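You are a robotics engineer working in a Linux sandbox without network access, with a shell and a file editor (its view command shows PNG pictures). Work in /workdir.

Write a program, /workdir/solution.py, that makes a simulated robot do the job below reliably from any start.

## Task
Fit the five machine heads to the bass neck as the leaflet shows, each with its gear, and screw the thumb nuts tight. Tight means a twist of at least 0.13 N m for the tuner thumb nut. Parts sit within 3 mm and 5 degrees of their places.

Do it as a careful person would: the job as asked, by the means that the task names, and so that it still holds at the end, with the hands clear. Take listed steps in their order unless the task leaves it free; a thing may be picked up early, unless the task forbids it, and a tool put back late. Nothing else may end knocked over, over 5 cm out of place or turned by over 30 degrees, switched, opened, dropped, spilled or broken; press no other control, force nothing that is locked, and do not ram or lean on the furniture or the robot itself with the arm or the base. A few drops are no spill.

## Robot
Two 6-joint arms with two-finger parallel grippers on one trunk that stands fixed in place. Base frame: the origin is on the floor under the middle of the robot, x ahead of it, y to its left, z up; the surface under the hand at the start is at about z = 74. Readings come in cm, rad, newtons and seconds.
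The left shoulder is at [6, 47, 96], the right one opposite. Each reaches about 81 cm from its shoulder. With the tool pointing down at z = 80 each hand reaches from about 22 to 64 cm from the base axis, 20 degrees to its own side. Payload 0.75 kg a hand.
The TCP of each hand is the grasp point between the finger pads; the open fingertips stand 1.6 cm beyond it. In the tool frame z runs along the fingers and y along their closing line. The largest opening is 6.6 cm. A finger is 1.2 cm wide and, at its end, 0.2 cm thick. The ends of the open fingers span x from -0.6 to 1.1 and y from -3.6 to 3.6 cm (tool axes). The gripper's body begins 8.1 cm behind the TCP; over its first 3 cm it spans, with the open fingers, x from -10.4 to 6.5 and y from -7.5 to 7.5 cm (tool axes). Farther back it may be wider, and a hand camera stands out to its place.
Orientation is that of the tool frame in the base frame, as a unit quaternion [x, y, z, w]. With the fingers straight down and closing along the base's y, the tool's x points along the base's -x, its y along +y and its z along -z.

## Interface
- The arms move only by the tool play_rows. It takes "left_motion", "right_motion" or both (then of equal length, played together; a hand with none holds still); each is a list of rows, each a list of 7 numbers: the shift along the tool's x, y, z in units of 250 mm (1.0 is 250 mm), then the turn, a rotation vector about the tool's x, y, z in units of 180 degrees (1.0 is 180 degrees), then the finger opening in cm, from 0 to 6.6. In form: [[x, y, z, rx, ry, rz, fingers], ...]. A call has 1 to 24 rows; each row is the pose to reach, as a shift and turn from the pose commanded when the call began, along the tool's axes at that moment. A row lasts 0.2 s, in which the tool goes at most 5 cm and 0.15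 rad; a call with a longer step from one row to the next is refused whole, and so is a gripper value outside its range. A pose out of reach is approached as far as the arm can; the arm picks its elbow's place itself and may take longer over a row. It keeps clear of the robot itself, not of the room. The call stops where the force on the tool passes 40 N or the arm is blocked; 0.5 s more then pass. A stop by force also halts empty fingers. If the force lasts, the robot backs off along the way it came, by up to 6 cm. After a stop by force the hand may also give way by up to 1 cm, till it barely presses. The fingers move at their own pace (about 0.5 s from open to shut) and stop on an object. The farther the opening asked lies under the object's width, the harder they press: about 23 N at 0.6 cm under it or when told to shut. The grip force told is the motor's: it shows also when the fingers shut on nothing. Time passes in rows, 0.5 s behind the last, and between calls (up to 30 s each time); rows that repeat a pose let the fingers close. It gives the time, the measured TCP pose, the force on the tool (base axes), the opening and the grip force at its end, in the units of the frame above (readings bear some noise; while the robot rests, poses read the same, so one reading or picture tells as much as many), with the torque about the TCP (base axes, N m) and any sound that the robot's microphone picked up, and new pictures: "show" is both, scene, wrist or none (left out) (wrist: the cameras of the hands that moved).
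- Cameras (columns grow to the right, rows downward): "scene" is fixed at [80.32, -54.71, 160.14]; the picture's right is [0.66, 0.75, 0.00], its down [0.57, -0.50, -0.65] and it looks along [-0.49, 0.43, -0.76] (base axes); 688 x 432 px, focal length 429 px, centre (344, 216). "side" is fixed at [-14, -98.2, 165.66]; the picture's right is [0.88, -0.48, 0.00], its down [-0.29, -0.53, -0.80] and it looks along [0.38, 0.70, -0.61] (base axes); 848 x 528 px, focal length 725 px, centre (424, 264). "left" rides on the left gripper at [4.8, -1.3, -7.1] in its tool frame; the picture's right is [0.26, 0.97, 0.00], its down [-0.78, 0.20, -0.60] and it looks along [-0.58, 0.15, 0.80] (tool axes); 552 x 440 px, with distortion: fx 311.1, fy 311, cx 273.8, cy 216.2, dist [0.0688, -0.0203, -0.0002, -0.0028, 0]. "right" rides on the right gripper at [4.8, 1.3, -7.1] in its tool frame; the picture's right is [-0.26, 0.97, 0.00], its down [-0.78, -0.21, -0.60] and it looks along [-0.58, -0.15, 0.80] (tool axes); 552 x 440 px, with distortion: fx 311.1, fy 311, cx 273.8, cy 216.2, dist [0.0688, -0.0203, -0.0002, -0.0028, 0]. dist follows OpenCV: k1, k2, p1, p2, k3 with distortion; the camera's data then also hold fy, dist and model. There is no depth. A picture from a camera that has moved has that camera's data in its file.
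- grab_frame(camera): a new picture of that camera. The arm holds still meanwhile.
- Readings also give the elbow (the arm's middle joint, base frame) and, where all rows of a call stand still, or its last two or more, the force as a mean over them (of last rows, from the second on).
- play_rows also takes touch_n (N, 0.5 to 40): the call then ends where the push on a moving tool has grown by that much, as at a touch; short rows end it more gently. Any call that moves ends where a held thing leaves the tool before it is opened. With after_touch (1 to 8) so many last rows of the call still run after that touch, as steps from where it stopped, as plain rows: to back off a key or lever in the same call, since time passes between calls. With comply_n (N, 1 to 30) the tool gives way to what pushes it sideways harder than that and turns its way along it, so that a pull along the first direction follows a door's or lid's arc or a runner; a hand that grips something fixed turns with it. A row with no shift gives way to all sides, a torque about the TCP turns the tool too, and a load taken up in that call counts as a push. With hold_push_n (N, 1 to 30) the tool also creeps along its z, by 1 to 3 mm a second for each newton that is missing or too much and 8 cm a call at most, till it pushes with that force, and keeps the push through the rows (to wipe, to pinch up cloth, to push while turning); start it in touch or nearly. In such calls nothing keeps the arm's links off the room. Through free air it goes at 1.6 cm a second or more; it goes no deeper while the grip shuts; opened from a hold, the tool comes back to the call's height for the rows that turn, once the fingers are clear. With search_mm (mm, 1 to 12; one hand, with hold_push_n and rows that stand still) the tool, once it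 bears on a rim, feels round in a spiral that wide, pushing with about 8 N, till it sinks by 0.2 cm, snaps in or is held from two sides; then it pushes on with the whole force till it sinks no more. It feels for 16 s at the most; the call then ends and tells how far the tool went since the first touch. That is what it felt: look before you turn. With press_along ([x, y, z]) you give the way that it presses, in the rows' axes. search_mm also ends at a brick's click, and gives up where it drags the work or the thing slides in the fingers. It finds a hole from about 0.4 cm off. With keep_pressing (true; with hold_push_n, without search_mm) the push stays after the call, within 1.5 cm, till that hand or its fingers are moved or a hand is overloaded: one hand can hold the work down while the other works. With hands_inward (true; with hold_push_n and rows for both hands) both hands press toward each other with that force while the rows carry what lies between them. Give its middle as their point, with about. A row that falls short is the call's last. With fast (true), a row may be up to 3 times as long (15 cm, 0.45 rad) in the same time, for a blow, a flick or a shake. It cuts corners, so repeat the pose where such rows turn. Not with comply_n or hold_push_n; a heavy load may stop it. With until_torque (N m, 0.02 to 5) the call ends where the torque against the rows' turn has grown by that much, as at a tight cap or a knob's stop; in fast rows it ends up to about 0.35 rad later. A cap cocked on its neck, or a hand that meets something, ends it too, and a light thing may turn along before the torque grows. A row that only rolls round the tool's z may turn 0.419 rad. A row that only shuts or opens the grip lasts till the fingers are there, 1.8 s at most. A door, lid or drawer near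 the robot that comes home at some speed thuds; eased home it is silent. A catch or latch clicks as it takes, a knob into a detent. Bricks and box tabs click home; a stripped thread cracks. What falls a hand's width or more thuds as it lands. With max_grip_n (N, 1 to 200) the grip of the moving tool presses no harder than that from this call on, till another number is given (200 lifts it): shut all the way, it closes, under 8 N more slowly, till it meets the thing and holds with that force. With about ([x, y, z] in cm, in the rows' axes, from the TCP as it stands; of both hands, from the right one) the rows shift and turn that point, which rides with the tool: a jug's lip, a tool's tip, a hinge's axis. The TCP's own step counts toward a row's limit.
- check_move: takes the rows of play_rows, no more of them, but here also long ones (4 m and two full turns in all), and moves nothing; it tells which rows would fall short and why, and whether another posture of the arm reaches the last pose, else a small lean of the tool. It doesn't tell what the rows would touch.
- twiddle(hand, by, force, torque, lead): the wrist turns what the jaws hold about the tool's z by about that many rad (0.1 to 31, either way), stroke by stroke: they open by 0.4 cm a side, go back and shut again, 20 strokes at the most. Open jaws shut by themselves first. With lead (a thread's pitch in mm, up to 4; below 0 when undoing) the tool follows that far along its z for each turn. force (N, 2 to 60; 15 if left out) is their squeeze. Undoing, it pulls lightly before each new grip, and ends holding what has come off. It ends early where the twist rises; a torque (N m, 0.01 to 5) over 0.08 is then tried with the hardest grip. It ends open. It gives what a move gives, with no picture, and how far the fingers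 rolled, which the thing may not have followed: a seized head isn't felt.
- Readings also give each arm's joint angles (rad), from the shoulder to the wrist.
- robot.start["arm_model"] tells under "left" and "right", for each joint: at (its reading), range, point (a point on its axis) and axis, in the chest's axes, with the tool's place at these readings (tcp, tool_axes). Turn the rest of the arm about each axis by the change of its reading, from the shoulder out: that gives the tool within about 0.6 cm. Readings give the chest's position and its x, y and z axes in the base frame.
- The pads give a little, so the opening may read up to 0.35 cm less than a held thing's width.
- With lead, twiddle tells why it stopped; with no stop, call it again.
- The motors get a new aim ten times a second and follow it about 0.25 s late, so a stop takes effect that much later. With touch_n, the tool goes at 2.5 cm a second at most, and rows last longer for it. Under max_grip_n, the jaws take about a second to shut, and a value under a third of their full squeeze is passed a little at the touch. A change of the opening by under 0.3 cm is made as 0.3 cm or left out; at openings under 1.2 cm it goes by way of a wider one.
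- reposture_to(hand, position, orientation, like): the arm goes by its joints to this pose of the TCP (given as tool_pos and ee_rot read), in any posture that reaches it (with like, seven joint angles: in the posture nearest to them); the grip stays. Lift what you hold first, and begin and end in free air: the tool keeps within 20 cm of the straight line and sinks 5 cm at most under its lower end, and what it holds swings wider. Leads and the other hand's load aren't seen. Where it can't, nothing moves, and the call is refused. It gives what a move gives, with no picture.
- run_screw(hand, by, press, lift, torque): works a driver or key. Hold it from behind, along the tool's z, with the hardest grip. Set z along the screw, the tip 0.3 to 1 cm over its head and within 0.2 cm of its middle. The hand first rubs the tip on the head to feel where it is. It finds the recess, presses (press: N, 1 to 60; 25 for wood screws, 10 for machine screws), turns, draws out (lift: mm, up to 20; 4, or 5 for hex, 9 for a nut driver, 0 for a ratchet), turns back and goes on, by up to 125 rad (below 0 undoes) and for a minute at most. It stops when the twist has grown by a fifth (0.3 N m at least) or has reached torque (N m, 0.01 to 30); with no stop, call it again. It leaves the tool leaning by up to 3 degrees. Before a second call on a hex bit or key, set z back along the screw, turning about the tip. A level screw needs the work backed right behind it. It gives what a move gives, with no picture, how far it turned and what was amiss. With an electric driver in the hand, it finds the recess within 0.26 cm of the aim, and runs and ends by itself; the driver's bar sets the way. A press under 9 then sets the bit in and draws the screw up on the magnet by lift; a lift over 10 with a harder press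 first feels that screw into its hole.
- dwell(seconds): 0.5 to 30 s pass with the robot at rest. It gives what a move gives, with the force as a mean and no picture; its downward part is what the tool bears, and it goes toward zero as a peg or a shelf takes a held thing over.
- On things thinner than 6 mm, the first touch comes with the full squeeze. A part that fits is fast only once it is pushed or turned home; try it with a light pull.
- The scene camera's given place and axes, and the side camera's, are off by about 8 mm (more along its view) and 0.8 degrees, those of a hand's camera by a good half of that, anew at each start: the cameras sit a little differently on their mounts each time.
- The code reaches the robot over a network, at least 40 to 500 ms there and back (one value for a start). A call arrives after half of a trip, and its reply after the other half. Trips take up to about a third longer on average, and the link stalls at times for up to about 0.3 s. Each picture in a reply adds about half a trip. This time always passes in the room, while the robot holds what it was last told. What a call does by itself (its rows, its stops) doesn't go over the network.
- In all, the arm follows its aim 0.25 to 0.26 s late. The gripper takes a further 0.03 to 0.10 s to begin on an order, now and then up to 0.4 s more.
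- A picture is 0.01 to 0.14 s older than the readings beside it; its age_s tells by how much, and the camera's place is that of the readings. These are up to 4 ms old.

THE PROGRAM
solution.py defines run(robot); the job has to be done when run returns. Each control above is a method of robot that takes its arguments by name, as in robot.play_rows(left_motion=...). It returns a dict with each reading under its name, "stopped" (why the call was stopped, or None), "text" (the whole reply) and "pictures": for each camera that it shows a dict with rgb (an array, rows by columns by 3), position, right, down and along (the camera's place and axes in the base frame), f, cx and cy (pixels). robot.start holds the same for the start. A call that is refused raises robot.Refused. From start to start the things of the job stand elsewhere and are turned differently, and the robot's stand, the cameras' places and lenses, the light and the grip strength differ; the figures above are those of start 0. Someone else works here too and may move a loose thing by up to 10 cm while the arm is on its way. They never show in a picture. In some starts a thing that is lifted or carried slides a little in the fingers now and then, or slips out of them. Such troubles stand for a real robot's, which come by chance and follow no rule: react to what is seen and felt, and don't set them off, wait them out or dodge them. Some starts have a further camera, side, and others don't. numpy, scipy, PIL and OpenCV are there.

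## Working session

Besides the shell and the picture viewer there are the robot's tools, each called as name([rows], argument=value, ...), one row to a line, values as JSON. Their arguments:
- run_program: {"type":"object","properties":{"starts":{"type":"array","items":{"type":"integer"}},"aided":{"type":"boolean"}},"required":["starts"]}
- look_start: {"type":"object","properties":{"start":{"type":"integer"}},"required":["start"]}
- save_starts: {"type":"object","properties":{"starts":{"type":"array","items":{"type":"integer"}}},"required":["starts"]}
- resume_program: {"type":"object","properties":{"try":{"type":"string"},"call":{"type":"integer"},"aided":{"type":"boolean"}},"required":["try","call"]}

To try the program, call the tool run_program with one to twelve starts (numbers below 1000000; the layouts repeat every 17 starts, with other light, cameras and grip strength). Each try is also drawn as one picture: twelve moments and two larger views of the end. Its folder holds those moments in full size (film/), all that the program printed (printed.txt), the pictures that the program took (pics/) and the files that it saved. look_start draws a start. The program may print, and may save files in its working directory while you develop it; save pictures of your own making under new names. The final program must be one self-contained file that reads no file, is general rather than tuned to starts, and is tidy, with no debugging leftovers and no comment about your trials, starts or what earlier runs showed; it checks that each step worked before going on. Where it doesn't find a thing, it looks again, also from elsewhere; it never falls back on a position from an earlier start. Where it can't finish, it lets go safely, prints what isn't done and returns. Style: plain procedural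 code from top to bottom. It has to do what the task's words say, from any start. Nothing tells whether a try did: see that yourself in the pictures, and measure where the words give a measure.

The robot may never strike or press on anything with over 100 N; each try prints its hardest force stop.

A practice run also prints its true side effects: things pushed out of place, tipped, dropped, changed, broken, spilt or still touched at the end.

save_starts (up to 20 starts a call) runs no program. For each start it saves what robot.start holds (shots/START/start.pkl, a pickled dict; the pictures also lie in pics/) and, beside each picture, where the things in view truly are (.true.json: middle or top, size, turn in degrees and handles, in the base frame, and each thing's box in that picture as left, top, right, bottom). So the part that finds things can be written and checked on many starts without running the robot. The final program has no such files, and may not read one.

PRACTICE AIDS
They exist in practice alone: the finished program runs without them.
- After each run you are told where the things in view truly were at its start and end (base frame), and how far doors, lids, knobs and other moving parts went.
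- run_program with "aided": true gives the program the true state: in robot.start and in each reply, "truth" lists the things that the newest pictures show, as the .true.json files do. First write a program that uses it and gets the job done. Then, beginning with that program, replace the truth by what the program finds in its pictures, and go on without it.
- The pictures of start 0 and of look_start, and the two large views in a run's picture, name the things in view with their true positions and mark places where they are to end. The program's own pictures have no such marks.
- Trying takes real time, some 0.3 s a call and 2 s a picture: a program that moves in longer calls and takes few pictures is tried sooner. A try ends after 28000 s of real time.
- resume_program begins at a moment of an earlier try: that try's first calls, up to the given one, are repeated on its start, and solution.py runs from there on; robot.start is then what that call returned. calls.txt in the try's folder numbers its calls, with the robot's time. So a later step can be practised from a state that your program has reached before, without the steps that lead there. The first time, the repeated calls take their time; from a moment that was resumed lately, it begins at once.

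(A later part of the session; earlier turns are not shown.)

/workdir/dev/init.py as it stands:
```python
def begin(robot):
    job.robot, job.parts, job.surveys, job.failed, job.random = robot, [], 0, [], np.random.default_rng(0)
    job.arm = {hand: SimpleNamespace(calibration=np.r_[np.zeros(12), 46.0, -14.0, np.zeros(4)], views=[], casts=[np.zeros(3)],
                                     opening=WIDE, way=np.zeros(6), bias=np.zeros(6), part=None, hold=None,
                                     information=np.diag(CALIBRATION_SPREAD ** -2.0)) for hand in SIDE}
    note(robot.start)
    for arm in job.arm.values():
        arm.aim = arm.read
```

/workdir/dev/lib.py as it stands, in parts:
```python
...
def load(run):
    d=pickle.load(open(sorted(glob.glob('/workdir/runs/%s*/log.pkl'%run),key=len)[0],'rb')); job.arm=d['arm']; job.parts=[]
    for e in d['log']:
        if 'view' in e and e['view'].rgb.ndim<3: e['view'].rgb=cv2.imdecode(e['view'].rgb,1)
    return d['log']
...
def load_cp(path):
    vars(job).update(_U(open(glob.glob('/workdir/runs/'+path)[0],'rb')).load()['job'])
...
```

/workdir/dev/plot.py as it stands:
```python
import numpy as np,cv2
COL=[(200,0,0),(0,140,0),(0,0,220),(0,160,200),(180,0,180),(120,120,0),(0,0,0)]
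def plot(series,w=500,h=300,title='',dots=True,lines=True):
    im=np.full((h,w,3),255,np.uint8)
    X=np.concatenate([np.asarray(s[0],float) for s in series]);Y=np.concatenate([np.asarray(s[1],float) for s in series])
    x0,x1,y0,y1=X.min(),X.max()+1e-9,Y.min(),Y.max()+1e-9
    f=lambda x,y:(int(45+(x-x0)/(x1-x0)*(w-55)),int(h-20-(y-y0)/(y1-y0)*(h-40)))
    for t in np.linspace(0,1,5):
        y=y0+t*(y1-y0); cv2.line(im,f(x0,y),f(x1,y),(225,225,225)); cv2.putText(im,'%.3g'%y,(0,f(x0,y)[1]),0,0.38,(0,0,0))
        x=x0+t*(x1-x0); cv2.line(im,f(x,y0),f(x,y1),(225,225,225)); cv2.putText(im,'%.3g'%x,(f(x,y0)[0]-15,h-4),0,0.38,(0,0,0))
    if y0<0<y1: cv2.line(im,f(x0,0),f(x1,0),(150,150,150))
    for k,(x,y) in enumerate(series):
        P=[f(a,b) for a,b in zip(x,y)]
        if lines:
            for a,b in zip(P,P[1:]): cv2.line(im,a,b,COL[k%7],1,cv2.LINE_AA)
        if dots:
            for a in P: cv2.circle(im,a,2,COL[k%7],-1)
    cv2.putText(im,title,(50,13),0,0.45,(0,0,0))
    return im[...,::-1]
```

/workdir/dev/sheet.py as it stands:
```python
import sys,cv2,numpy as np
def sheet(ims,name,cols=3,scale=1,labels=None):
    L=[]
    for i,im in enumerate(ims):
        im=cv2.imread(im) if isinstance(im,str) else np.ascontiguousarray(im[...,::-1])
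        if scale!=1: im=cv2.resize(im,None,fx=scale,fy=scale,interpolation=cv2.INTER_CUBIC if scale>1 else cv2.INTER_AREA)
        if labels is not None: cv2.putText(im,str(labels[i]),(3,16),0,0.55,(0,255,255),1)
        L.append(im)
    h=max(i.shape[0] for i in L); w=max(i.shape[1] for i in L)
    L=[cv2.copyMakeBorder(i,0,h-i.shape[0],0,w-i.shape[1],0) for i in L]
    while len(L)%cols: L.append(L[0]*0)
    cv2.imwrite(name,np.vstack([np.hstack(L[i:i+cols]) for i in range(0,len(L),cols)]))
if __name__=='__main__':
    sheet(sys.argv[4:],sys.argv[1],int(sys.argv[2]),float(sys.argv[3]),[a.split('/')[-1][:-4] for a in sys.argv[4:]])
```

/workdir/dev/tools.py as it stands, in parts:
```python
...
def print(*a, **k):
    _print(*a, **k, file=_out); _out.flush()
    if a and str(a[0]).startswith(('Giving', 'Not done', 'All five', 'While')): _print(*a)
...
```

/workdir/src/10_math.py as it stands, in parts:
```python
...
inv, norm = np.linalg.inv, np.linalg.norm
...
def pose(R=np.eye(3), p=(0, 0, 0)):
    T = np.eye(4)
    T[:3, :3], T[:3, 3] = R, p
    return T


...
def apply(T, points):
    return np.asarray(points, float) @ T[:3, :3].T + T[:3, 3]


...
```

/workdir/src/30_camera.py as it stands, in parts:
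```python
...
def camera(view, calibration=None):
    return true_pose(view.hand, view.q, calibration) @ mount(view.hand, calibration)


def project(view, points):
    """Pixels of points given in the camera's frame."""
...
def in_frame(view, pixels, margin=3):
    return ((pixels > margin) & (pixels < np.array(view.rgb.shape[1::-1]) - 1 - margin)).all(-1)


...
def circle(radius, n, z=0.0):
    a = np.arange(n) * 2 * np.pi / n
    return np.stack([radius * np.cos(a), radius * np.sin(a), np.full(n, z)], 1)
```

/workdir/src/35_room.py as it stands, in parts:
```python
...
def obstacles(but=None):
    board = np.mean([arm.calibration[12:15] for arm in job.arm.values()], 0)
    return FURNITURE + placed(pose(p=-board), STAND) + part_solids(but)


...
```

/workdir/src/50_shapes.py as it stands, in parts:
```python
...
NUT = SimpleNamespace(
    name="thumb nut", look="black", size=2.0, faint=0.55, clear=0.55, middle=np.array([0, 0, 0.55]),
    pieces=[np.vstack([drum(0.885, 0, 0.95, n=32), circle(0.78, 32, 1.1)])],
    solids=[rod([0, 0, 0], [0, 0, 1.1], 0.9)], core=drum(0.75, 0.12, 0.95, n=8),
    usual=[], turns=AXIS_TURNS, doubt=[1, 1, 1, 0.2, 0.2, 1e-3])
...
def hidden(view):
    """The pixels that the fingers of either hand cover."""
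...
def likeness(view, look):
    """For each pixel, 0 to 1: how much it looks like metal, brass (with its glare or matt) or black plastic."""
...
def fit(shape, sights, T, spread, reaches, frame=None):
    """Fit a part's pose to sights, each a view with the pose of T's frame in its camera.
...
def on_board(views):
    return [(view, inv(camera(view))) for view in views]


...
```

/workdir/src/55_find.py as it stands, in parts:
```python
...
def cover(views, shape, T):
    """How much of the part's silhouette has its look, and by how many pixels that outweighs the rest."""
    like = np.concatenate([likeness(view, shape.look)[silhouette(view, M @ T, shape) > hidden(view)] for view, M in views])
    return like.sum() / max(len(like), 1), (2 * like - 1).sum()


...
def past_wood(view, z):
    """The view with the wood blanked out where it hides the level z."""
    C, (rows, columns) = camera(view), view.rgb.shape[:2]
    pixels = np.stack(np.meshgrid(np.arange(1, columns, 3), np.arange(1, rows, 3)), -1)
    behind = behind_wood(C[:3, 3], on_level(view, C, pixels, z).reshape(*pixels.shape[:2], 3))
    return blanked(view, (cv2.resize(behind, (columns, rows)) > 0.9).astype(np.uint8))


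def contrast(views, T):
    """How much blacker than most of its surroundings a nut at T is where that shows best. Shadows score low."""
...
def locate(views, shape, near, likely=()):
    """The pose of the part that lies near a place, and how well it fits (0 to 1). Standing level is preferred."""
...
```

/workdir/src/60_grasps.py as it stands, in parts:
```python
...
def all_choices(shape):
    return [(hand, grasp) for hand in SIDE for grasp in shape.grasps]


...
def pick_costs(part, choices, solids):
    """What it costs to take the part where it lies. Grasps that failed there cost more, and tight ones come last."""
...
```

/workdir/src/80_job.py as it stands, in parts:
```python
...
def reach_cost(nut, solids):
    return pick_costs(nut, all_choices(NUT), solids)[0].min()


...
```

```bash
cd /workdir && cat > dev/t_under.py <<'E'
exec(open('/workdir/dev/lib.py').read())
L=load('050_start17')
P=np.array([[-1.1,13.0,75.9],[-6.7,8.1,75.9]])
ims=[];lab=[]
for e in L:
    if 'view' not in e or e['tag'] not in ('seat','inspect','survey'): continue
    v=e['view']; C=e['C']; l=apply(inv(C),P); px=project(v,l)
    if not (in_frame(v,px,10)&(l[:,2]>3)).any() or e['n']>760: continue
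    im=v.rgb.copy()
    for p,col in zip(px,((0,255,0),(0,255,255))): cv2.circle(im,tuple(p.astype(int).tolist()),22,col,1)
    ims.append(cv2.resize(im,None,fx=.45,fy=.45,interpolation=cv2.INTER_AREA)); lab.append('%d %s'%(e['n'],e['tag']))
print(len(ims))
sheet(ims[:36],'v/a.png',6,labels=lab[:36])
load_cp('050_start17/cp_nut3.pkl')
nut=SimpleNamespace(shape=NUT,T=pose(p=[-1.1,13.0,75.3]))
ch=all_choices(NUT); c,_=pick_costs(nut,ch,obstacles())
print([(ch[k][0],ch[k][1].name,round(c[k],2)) for k in np.argsort(c)[:6]])
for y in np.arange(6,25,1.5):
    print(y,[round(float(reach_cost(SimpleNamespace(shape=NUT,T=pose(p=[x,y,75.3])),obstacles())),1) for x in (-6,-5,-4,-3,-2,-1,0,8,9,10,11,12,13,14)])
E
python3 dev/t_under.py
```

```text
49
[('right', 'rim', np.float64(2.06)), ('left', 'rim', np.float64(2.06)), ('left', 'rim', np.float64(2.08)), ('right', 'rim', np.float64(2.08)), ('right', 'rim', np.float64(2.25)), ('left', 'rim', np.float64(2.25))]
6.0 [0.0, 0.2, 0.2, 0.6, 1.2, 2.3, 2.8, inf, 2.2, 1.4, 0.4, 0.1, 0.1, 0.8]
7.5 [0.1, 0.2, 0.9, 2.5, 1.6, 2.4, inf, inf, inf, 2.4, 1.6, 0.3, 0.2, 0.8]
9.0 [0.1, 0.3, 1.8, 1.6, 2.3, inf, inf, inf, inf, 2.5, 1.7, 0.9, 1.0, 1.3]
10.5 [0.1, 0.3, 2.3, 1.6, 2.3, inf, inf, inf, inf, inf, 2.3, 2.5, 2.4, 2.6]
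12.0 [0.1, 0.3, 2.0, 1.6, 2.3, inf, inf, inf, inf, inf, inf, inf, 3.3, 3.3]
13.5 [0.1, 0.2, 0.9, 1.4, 1.5, 2.1, inf, inf, inf, inf, inf, 2.8, inf, inf]
15.0 [0.1, 0.3, 2.0, 1.6, 2.3, inf, inf, inf, inf, inf, inf, inf, inf, inf]
16.5 [0.1, 0.3, 2.3, 1.6, 1.8, inf, inf, inf, inf, inf, inf, inf, inf, inf]
18.0 [0.1, 0.3, 1.7, 1.6, 1.8, 3.2, inf, inf, inf, inf, inf, 3.5, 4.0, inf]
19.5 [0.1, 0.2, 0.9, 2.5, 1.5, 2.4, inf, inf, inf, inf, 3.3, 2.8, 2.6, 2.4]
21.0 [0.0, 0.1, 0.2, 0.5, 2.7, 2.3, inf, inf, inf, 2.8, 2.0, 2.0, 2.5, 2.1]
22.5 [0.0, 0.0, 0.0, 0.4, 1.4, 2.3, 3.8, inf, 2.3, 1.1, 0.5, 0.1, 0.1, 1.0]
24.0 [0.0, 0.0, 0.0, 0.1, 0.4, 0.1, 1.4, 1.3, 0.8, 0.1, 0.1, 0.1, 0.1, 0.2]
```

View /workdir/v/a.png

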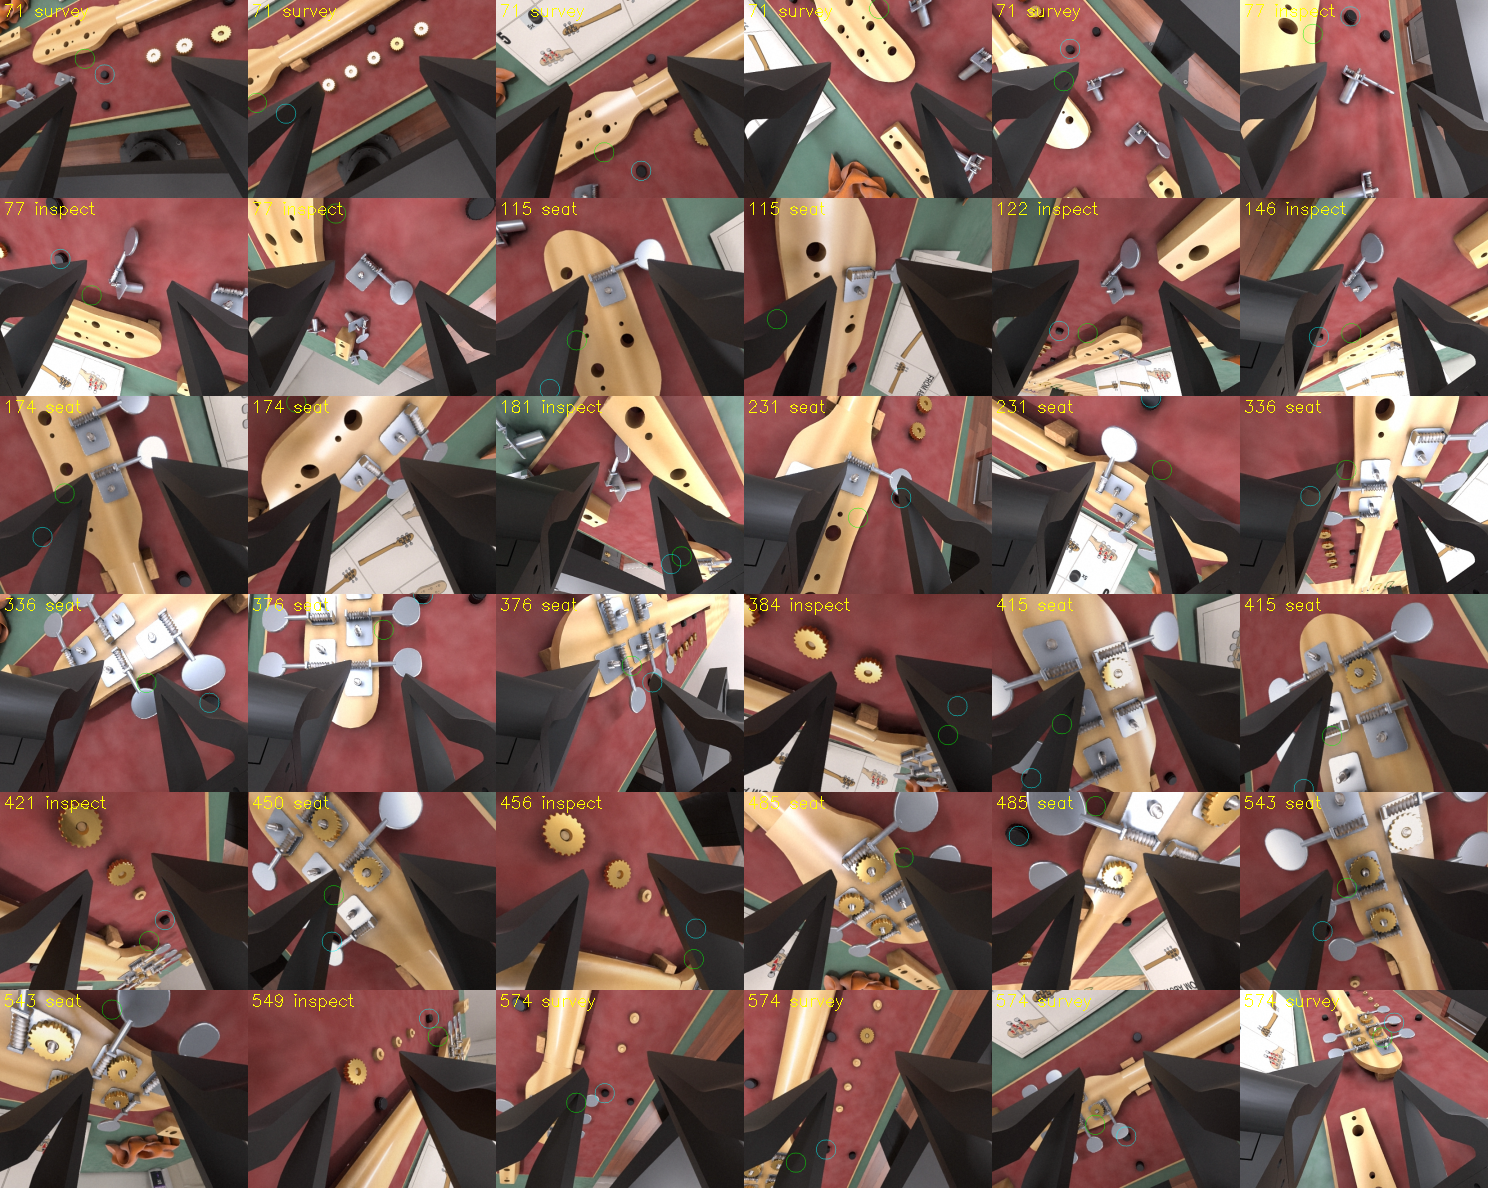

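```bash
cd /workdir && cat > dev/t_under2.py <<'E'
exec(open('/workdir/dev/lib.py').read())
L=load('050_start17')
for name,P,lo in (('a',np.array([-1.1,13.0,75.9]),612),('b',np.array([0,-30.6,75.9]),1040)):
    ims=[];lab=[]
    for e in L:
        if 'view' not in e or e['tag'] not in ('inspect','survey') or e['n']<lo: continue
        v=e['view']; C=e['C']; l=apply(inv(C),P); px=project(v,l)
        if not (in_frame(v,px,10)&(l[2]>3)) or hidden(v)[int(px[1]),int(px[0])]: continue
        r=int(311*4/l[2]); im=cv2.getRectSubPix(v.rgb,(2*r,2*r),tuple(px.tolist())); im=cv2.resize(im,(150,150)); cv2.circle(im,(75,75),26,(0,255,0),1)
        ims.append(im); lab.append('%d %s %.0f'%(e['n'],e['tag'][0],l[2]))
    print(len(ims))
    sheet(ims[:60],'v/%s.png'%name,10,labels=lab[:60])
E
python3 dev/t_under2.py; sed -n 1,200p src/50_shapes.py
```

```text
106
58
# ---------------------------------------------------------------- the parts and their outlines in a picture

def drum(radius, low, high, at=(0, 0), n=24):
    return np.vstack([circle(radius, n, low), circle(radius, n, high)]) + [*at, 0]


PADDLE = np.array([5.35, 1.94, 0.69])


def head_pieces():
    """A machine head as convex pieces: z along its stud, x toward its paddle, the origin under its plate."""
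    ring = drum(0.42, 0, 0.17, n=12)
    plate = np.vstack([ring + [x, y, 0] for x in (-1.12, 1.12) for y in (-1.03, 2.11)])
    paddle = np.vstack([drum(0.94, -0.18, 0.18, n=32), drum(1, -0.09, 0.09, n=32)])
    a = np.arctan2(paddle[:, 1], paddle[:, 0])
    paddle[:, :2] *= (1 - 0.035 * np.cos(3 * a) - 0.013 * np.cos(5 * a))[:, None] * [1.527, 1.675]
    return [plate, np.vstack([drum(0.69, -3.01, 0), circle(0.62, 24, -3.08)]), drum(0.33, 0.17, 0.82), drum(0.21, 0.82, 1.5),
            drum(0.17, -0.54, 0, PIN[:2]), paddle + PADDLE,
            drum(0.39, -1.23, 1.23, (1.94, 0.69))[:, [2, 0, 1]], drum(0.27, 1.47, 4.0, (1.94, 0.69))[:, [2, 0, 1]],
            corners((1.23, 1.47), (1.53, 2.35), (0.17, 1.16)), corners((-1.47, -1.23), (1.53, 2.35), (0.17, 1.16))]


HEAD = SimpleNamespace(
    name="machine head", look="metal", size=7.0, faint=0.38, clear=0.48, middle=np.array([1.5, 1.0, 0.0]), pieces=head_pieces(),
    solids=[box([-1.54, -1.45, 0], [1.54, 2.53, 0.18]), rod([0, 0, -3.15], [0, 0, 0], 0.7), rod([0, 0, 0], [0, 0, 1.6], 0.34),
            rod([-1.25, 1.94, 0.69], [1.25, 1.94, 0.69], 0.42), rod([1.4, 1.94, 0.7], [4, 1.94, 0.7], 0.27),
            box([-1.48, 1.53, 0], [-1.22, 2.35, 1.17]), box([1.22, 1.53, 0], [1.48, 2.35, 1.17]),
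            rod([5.3, 1.94, 0.5], [5.3, 1.94, 0.9], 1.68), rod([0, 1.9, -0.55], [0, 1.9, 0], 0.2)],
    core=np.vstack([corners((-1.1, 0, 1.1), (-1, 0.5, 2), [0.1]), corners((-0.3, 0.3), [0], (-1, -1.8, -2.7)), [[0, 0, 1.1]],
                    corners((-1, 0, 1, 2.2, 3.2), [1.94], [0.7]), circle(1.15, 8) + PADDLE, PADDLE]),
    usual=RACK_SEATS, turns=Rotation.random(4000, random_state=0).as_matrix(), doubt=[1, 1, 1, 0.3, 0.3, 0.3])
AXIS_TURNS = np.array([np.eye(3)] + [rot_z(a) @ rot_y(tilt) for tilt in (0.5, 1.0, np.pi / 2) for a in np.arange(12) * np.pi / 6])
GEAR = SimpleNamespace(
    name="gear", look="brass", size=2.7, faint=0.5, clear=0.5, middle=np.array([0, 0, 0.35]), pieces=[drum(1.31, 0, 0.7, n=40)],
    solids=[rod([0, 0, 0], [0, 0, 0.7], 1.36)], core=drum(1.1, 0.1, 0.6, n=8),
    usual=[pose(p=peg) for peg in PEGS], turns=AXIS_TURNS, doubt=[1, 1, 1, 0.2, 0.2, 1e-3])
NUT = SimpleNamespace(
    name="thumb nut", look="black", size=2.0, faint=0.55, clear=0.55, middle=np.array([0, 0, 0.55]),
    pieces=[np.vstack([drum(0.885, 0, 0.95, n=32), circle(0.78, 32, 1.1)])],
    solids=[rod([0, 0, 0], [0, 0, 1.1], 0.9)], core=drum(0.75, 0.12, 0.95, n=8),
    usual=[], turns=AXIS_TURNS, doubt=[1, 1, 1, 0.2, 0.2, 1e-3])
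# Colour differences count in full at an edge; brightness, which highlights spoil, counts a little.
EDGE_COLOURS = {"metal": np.float32([[1, -0.5, 0.08], [-1, -0.5, 0.08], [0, 0.95, 0.05]]),
                "brass": np.float32([[0.3, -0.5, 0.1], [-0.3, -0.5, 0.1], [0, 1.0, 0.05]]),
                "black": np.float32([[0.6, 0, 0], [0, 0.6, 0], [0, 0, 0.4]])}


def hull_mask(view, hulls):
    mask = np.zeros(view.rgb.shape[:2], np.uint8)
    for hull in hulls:
        cv2.fillConvexPoly(mask, np.round(np.clip(hull, -3000, 3000) * 16).astype(np.int32), 1, shift=4)
    return mask


def hidden(view):
    """The pixels that the fingers of either hand cover."""
    if "hidden" not in view.maps:
        levels, hulls = np.r_[1.62, np.arange(1, -6.1, -0.5)], []
        other = inv(camera(view)) @ true_pose(OTHER[view.hand], view.other[0])
        for M, width in [(inv(mount(view.hand)), view.width)] + [(other, view.other[1])] * int(other[2, 3] > 5):
            for side in (-1, 1):
                pixels = project(view, apply(M, finger(side, width, levels)))
                pixels = pixels.reshape(len(levels), -1, 2).astype(np.float32)
                hulls += [cv2.convexHull(np.vstack(pixels[k:k + 2]))[:, 0] for k in range(len(levels) - 1)]
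        view.maps["hidden"] = cv2.dilate(hull_mask(view, hulls), np.ones((7, 7), np.uint8))
    return view.maps["hidden"]


def ramp(value, none, full):
    return np.clip((value - none) / (full - none), 0, 1)


def likeness(view, look):
    """For each pixel, 0 to 1: how much it looks like metal, brass (with its glare or matt) or black plastic."""
    if look not in view.maps:
        rgb = cv2.GaussianBlur(view.rgb.astype(np.float32), (0, 0), 0.7)
        rgb *= 1 + (view.gains - 1) * ramp(rgb.min(2, keepdims=True), 250, 210)
        red, blue = tints(rgb)
        green = rgb[..., 1]
        if look == "metal":
            like = ramp(red, 0.5, 0.1) * ramp(blue - 0.04 * ramp(green, 170, 220), -0.17, -0.08)
        elif look == "matt brass":
            like = ramp(blue - np.interp(red, [0.05, 0.3, 0.4, 0.55], [-0.3, -0.52, -0.52, -0.2]), 0, -0.12)
        elif look == "brass":
            like = np.maximum(likeness(view, "matt brass"), 0.65 * ramp(green, 185, 205) * ramp(red, 0.11, 0.06))
        else:
            grey = ramp(red, 0.5, 0.25) * ramp(red, -0.14, -0.06) * ramp(blue, -0.25, -0.15)
            shade = rgb.max(2) / np.percentile(rgb.max(2)[::8, ::8], 65)
            like = np.maximum(grey * ramp(green, 180, 150) * ramp(shade, 1.0, 0.8), ramp(shade, 0.44, 0.28))
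        view.maps[look] = like.astype(np.float32)
    return view.maps[look]


def outline(view, M, shape, spacing=2.5):
    """The visible outline of a part at M in the camera's frame: its points, their pixels and normals."""
    hulls, rows = [], []
    for piece in shape.pieces:
        pixels = project(view, apply(M, piece))
        order = cv2.convexHull(pixels.astype(np.float32), returnPoints=False)[:, 0]
        loop = np.r_[order, order[0]]
        sides = np.diff(pixels[loop], axis=0) + 1e-9
        length = np.r_[0, np.cumsum(norm(sides, axis=1))]
        at = np.arange(spacing / 2, min(length[-1], 2000), spacing)
        k = np.searchsorted(length, at) - 1
        share = ((at - length[k]) / (length[k + 1] - length[k]))[:, None]
        rows.append(np.c_[piece[loop[k]] * (1 - share) + piece[loop[k + 1]] * share, unit(sides[k][:, ::-1] * [1, -1])])
        hulls.append(pixels[order])
    rows = np.vstack(rows)
    pixels = project(view, apply(M, rows[:, :3]))
    beside = pixels + 2.2 * rows[:, 3:]
    seen = in_frame(view, beside)
    x, y = np.round(beside[seen]).astype(int).T
    seen[seen] = (hull_mask(view, hulls) | hidden(view))[y, x] == 0
    C, local = camera(view), apply(M, rows[:, :3])
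    seen &= distance(WOOD, apply(C, local - unit(local) * np.array([0.3, 1.2, 2.5])[:, None, None]), 0.1).min(0) > -0.15
    return rows[seen, :3], pixels[seen], rows[seen, 3:]


def edges(view, look, pixels, normals, reach):
    """How far along each normal the part's edge lies, and how clear it is."""
    if "edge " + look not in view.maps:
        view.maps["edge " + look] = (view.rgb * view.gains) @ EDGE_COLOURS[look]
    steps = np.arange(-reach - 2, reach + 2.1, 0.5)
    lines = pixels[:, None] + steps[:, None] * normals[:, None]
    colour, like, at = sample(view.maps["edge " + look], lines), sample(likeness(view, look), lines), steps[4:-4]
    change = norm(colour[:, 5:-3] - colour[:, 3:-5], axis=2)
    merit = np.sqrt(change) * np.maximum(like[:, :-8] - like[:, 8:] + 0.15, 0.02) * np.exp(-0.5 * (at / reach) ** 2)
    change *= abs(at - at[merit.argmax(1)][:, None]) < 1.3
    w = np.maximum(change - change.max(1, keepdims=True) / 2, 0) + 1e-9
    return (w * at).sum(1) / w.sum(1), np.clip(merit.max(1) / 2, 0, 1)


def fit(shape, sights, T, spread, reaches, frame=None):
    """Fit a part's pose to sights, each a view with the pose of T's frame in its camera.

    The spread holds for shifts and turns in the given frame, or else in the part's own. The last unknown is by how
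    many pixels the picture widens the part. Gives the pose and the share of the outline that lies on an edge.
    """
    frame = T if frame is None else frame
    x, share, inner = np.zeros(7), 0.0, inv(frame) @ T
    for reach in reaches:
        found = []
        for view, M in sights:
            points, pixels, normals = outline(view, M @ nudged(frame, x) @ inner, shape, max(2.0, reach / 2))
            if len(points):
                offset, weight = edges(view, shape.look, pixels, normals, reach)
                found.append((view, M, points, pixels + offset[:, None] * normals, normals, weight))
        if not found:
            return T, 0.0

        def misses(y):
            P = nudged(frame, y) @ inner
            return np.concatenate([(((project(view, apply(M @ P, points)) - goal) * normals).sum(1) + y[6]) * weight
                                   for view, M, points, goal, normals, weight in found])

        x = solve(misses, x, [*spread, 0.3], max(reach / 5, 0.5), 2)[0]
        weight = np.concatenate([f[5] for f in found])
        share = np.mean(weight * (abs(misses(x)) < 1.2 * weight))
    return nudged(frame, x) @ inner, float(share)


def silhouette(view, M, shape):
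    """The pixels that a part at M in the camera's frame covers."""
    return hull_mask(view, [cv2.convexHull(project(view, apply(M, piece)).astype(np.float32))[:, 0] for piece in shape.pieces])


def on_board(views):
    return [(view, inv(camera(view))) for view in views]


def in_hand(views):
    return [(view, inv(mount(view.hand))) for view in views]
```

View /workdir/v/a.png

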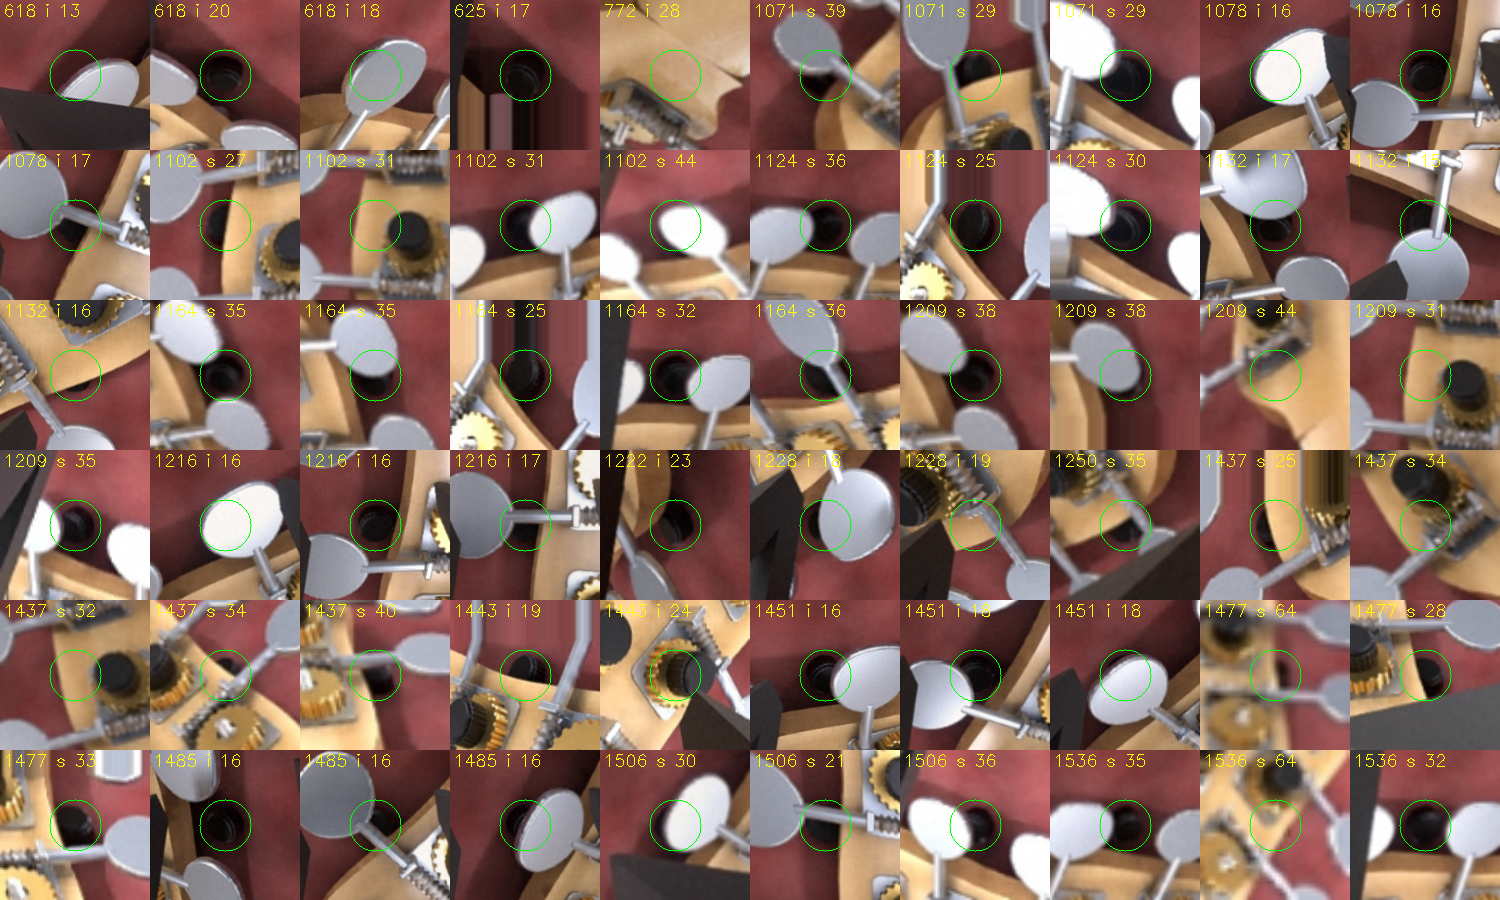

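View /workdir/v/b.png

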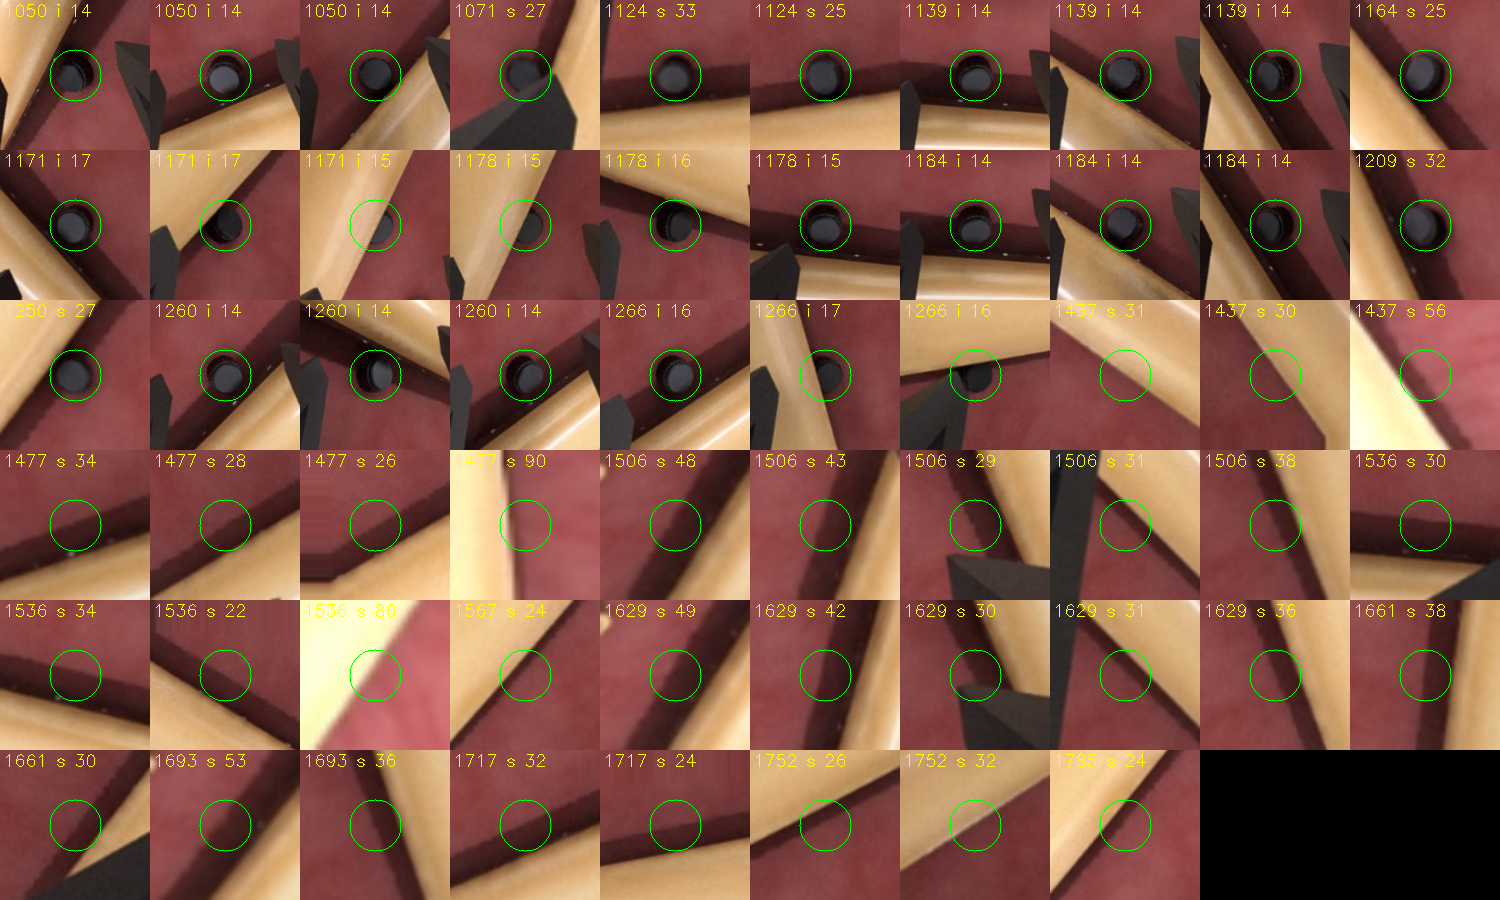

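```bash
cd /workdir && cat src/30_camera.py; cat dev/t_inspect.py dev/t_survey.py dev/par.sh; cat > dev/t_under3.py <<'E'
exec(open('/workdir/dev/lib.py').read())
L=load('050_start17')
ims=[];lab=[]
for P,ns in ((np.array([0,-30.6,75.3]),(1050,1139,1184,1260)),(np.array([-1.1,13.0,75.3]),(618,1078,1132,1216,1451,1485))):
  for n in ns:
    V=[e['view'] for e in L if 'view' in e and e['n']==n and e['tag']=='inspect']
    near=P+[0,0,.55]
    V=[past_wood(v,near[2]) for v in V if in_frame(v, project(v, apply(inv(camera(v)), near)), 20)]
    S=on_board(V); T,share=fit(NUT,S,pose(p=P),[1,1,.02,1e-3,1e-3,1e-3],[10,8,6,4,3,2])
    print(n,T[:3,3].round(2),'share %.2f cover %.2f contrast %.2f'%(share,cover(S,NUT,T)[0],contrast(S,T)),'locate %.2f'%locate(V,NUT,near)[1])
    for v in V[:2]:
        l=apply(inv(camera(v)),near); px=project(v,l); r=int(311*3/l[2])
        c=lambda im: cv2.resize(cv2.getRectSubPix(im,(2*r,2*r),tuple(px.tolist())),(180,180))
        ims+= [np.clip(c(v.rgb).astype(float)*2.5,0,255).astype(np.uint8), np.dstack([c((likeness(v,'black')*255).astype(np.uint8))]*3)]; lab+=['%d'%n,'']
sheet(ims,'v/a.png',8,labels=lab)
E
python3 dev/t_under3.py
```

```text
# ---------------------------------------------------------------- pictures

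def nominal_mount(hand):
    s = SIDE[hand]
    axes = [[-s * 0.2563, -0.776, -0.5766], [0.9666, -s * 0.2056, -s * 0.1527], [0, -0.5966, 0.8026]]
    return pose(Rotation.from_matrix(axes).as_matrix(), [4.8, 1.3 * s, -7.05])


MOUNT = {hand: nominal_mount(hand) for hand in SIDE}
MAT_TINT = (0.65, -0.08)


def tints(rgb):
    """How much redder and how much bluer than green each pixel is."""
    level = np.log(rgb.astype(np.float32) + 6)
    return level[..., 0] - level[..., 1], level[..., 2] - level[..., 1]


def as_view(hand, picture):
    """A hand camera's picture together with the joint readings that belong to it."""
    arm = job.arm[hand]
    axes = Rotation.from_matrix(np.stack([picture[k] for k in ("right", "down", "along")], 1)).as_matrix()
    q = reading(hand, pose(axes @ MOUNT[hand][:3, :3].T, arm.read[:3, 3]))
    K = np.array([[picture["f"], 0, picture["cx"]], [0, picture["fy"], picture["cy"]], [0, 0, 1]])
    rgb = np.asarray(picture["rgb"], np.uint8)
    red, blue = tints(cv2.resize(rgb, None, fx=0.2, fy=0.2, interpolation=cv2.INTER_AREA))
    mat = (red > 0.4) & (abs(blue) < 0.22)
    if mat.mean() > 0.1:
        arm.casts.append([np.median(red[mat]) - MAT_TINT[0], 0, np.median(blue[mat]) - MAT_TINT[1]])
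    return SimpleNamespace(hand=hand, q=q, width=arm.width, K=K, dist=np.array(picture["dist"], float), rgb=rgb, maps={},
                           gains=np.exp(-np.median(arm.casts[-15:], 0)).astype(np.float32),
                           other=(job.arm[OTHER[hand]].q, job.arm[OTHER[hand]].width))


def snap(hand, opening=None):
    play(hand, [job.arm[hand].aim], opening, show="wrist")
    return as_view(hand, job.reply["pictures"][hand])


def mount(hand, calibration=None):
    c = job.arm[hand].calibration if calibration is None else calibration
    return nudged(MOUNT[hand], c[6:12])


def camera(view, calibration=None):
    return true_pose(view.hand, view.q, calibration) @ mount(view.hand, calibration)


def project(view, points):
    """Pixels of points given in the camera's frame."""
    depth = np.maximum(points[..., 2], 0.3)
    x, y = points[..., 0] / depth, points[..., 1] / depth
    k1, k2, p1, p2 = view.dist[:4]
    r = np.minimum(x * x + y * y, 2.0)
    g = 1 + k1 * r + k2 * r * r
    flat = np.stack([x * g + 2 * p1 * x * y + p2 * (r + 2 * x * x), y * g + p1 * (r + 2 * y * y) + 2 * p2 * x * y], -1)
    return flat * np.diag(view.K)[:2] + view.K[:2, 2]


def on_level(view, C, pixels, z):
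    """Where the rays through these pixels meet the level z."""
    flat = cv2.undistortPoints(np.asarray(pixels, float).reshape(-1, 1, 2), view.K, view.dist)[:, 0]
    rays = np.c_[flat, np.ones(len(flat))] @ C[:3, :3].T
    return C[:3, 3] + rays * ((z - C[2, 3]) / np.minimum(rays[:, 2], -0.02))[:, None]


def in_frame(view, pixels, margin=3):
    return ((pixels > margin) & (pixels < np.array(view.rgb.shape[1::-1]) - 1 - margin)).all(-1)


def sample(image, pixels):
    pixels = pixels.astype(np.float32)
    return cv2.remap(image, pixels[..., 0], pixels[..., 1], cv2.INTER_LINEAR, borderMode=cv2.BORDER_REPLICATE)


def circle(radius, n, z=0.0):
    a = np.arange(n) * 2 * np.pi / n
    return np.stack([radius * np.cos(a), radius * np.sin(a), np.full(n, z)], 1)


exec(open('/workdir/dev/lib.py').read())
for run in sys.argv[2:]:
    st=int(run.split('start')[1]); t,B=truth(st)
    d=pickle.load(open('/workdir/runs/%s/log.pkl'%run,'rb')); job.arm=d['arm']; G={}
    for e in d['log']:
        if e['tag']=='inspect' and e['shape'] in sys.argv[1].split(',') and 'H' in e: G.setdefault(e['n'],[]).append(e)
    for n,es in list(G.items())[:14]:
        sh=SH[es[0]['shape']]; V=[e['view'] for e in es]
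        for v in V: v.rgb=cv2.imdecode(v.rgb,1)
        job.parts=[SimpleNamespace(shape=SH[a],T=T,seat=s) for a,T,s in es[0]['parts']]
        me=min((p for p in job.parts if p.shape is sh),key=lambda p:norm(middle_of(p)-apply(es[0]['H'],sh.middle)))
        T,q=locate(V,sh,middle_of(me),[me.T])
        if T is None: print(st,n,'none'); continue
        m=apply(T,sh.middle); p=min((p for p,_,_ in t[sh.look]),key=lambda p:norm(p-m)); T=right_way_up(V,sh,T)
        print(st,n,sh.look,m.round(1),'off',(m-p).round(2) if norm(m-p)<3 else '-','tilt %.0f'%np.degrees(np.arccos(T[2,2].clip(-1,1))),'q %.2f'%q,'vs old %.2f %.0f'%(norm(m-apply(es[0]['H'],sh.middle)),np.degrees(np.arccos(abs(T[:3,2]@es[0]['H'][:3,2]).clip(0,1)))),'' if plausible(me,T) else 'IMPLAUSIBLE',flush=True)
exec(open('/workdir/dev/lib.py').read())
shapes=[SH[k] for k in sys.argv[1].split(',')]
for run in sys.argv[2:]:
    st=int(run.split('start')[1])
    V=survey_views(run); t,B=truth(st); job.parts=[]; t0=time.time(); s=''
    for sh in shapes:
        list_parts(V,sh,(-23,-53),(21,72))
        P=loose(sh); r=3.0 if sh is HEAD else 0.8
        for p,_,_ in t[sh.look]:
            near=[x for x in P if norm(middle_of(x)-p)<r]
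            s+=' %.2f'%near[0].quality if near else ' MISS%s'%p.round(0)[:2]
        for x in P:
            if all(norm(middle_of(x)-p)>=r for p,_,_ in t[sh.look]): s+=' FALSE%s%.2f'%(middle_of(x).round(0),x.quality)
        s+=' |'
    print(st,s,'%.0fs'%(time.time()-t0),flush=True)
#!/bin/bash
# usage: par.sh script arg prefix
export OMP_NUM_THREADS=1 OPENBLAS_NUM_THREADS=1
R=($(ls /workdir/runs | grep "^$3")); n=${#R[@]}; h=$(( (n+1)/2 ))
python3 /workdir/dev/$1 $2 ${R[@]:0:$h} > /tmp/a.txt 2>&1 &
python3 /workdir/dev/$1 $2 ${R[@]:$h} > /tmp/b.txt 2>&1; wait; cat /tmp/a.txt /tmp/b.txt
1050 [ -0.   -30.59  75.36] share 0.66 cover 0.95 contrast 0.47 locate 0.37
1139 [ -0.02 -30.59  75.39] share 0.62 cover 0.96 contrast 0.32 locate 0.16
1184 [ -0.02 -30.6   75.38] share 0.65 cover 0.96 contrast 0.38 locate 0.24
1260 [ -0.01 -30.6   75.37] share 0.69 cover 0.96 contrast 0.02 locate 0.00
618 [-1.16 12.95 75.31] share 0.28 cover 0.32 contrast 0.11 locate 0.00
1078 [-1.07 13.   75.29] share 0.43 cover 0.58 contrast 0.53 locate 0.10
1132 [-0.96 13.23 75.22] share 0.35 cover 0.71 contrast 0.72 locate 0.49
1216 [-1.04 12.97 75.26] share 0.42 cover 0.56 contrast 0.72 locate 0.37
1451 [-1.03 13.02 75.3 ] share 0.40 cover 0.63 contrast 0.17 locate 0.32
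1485 [-1.02 13.02 75.27] share 0.35 cover 0.78 contrast 0.33 locate 0.10
```

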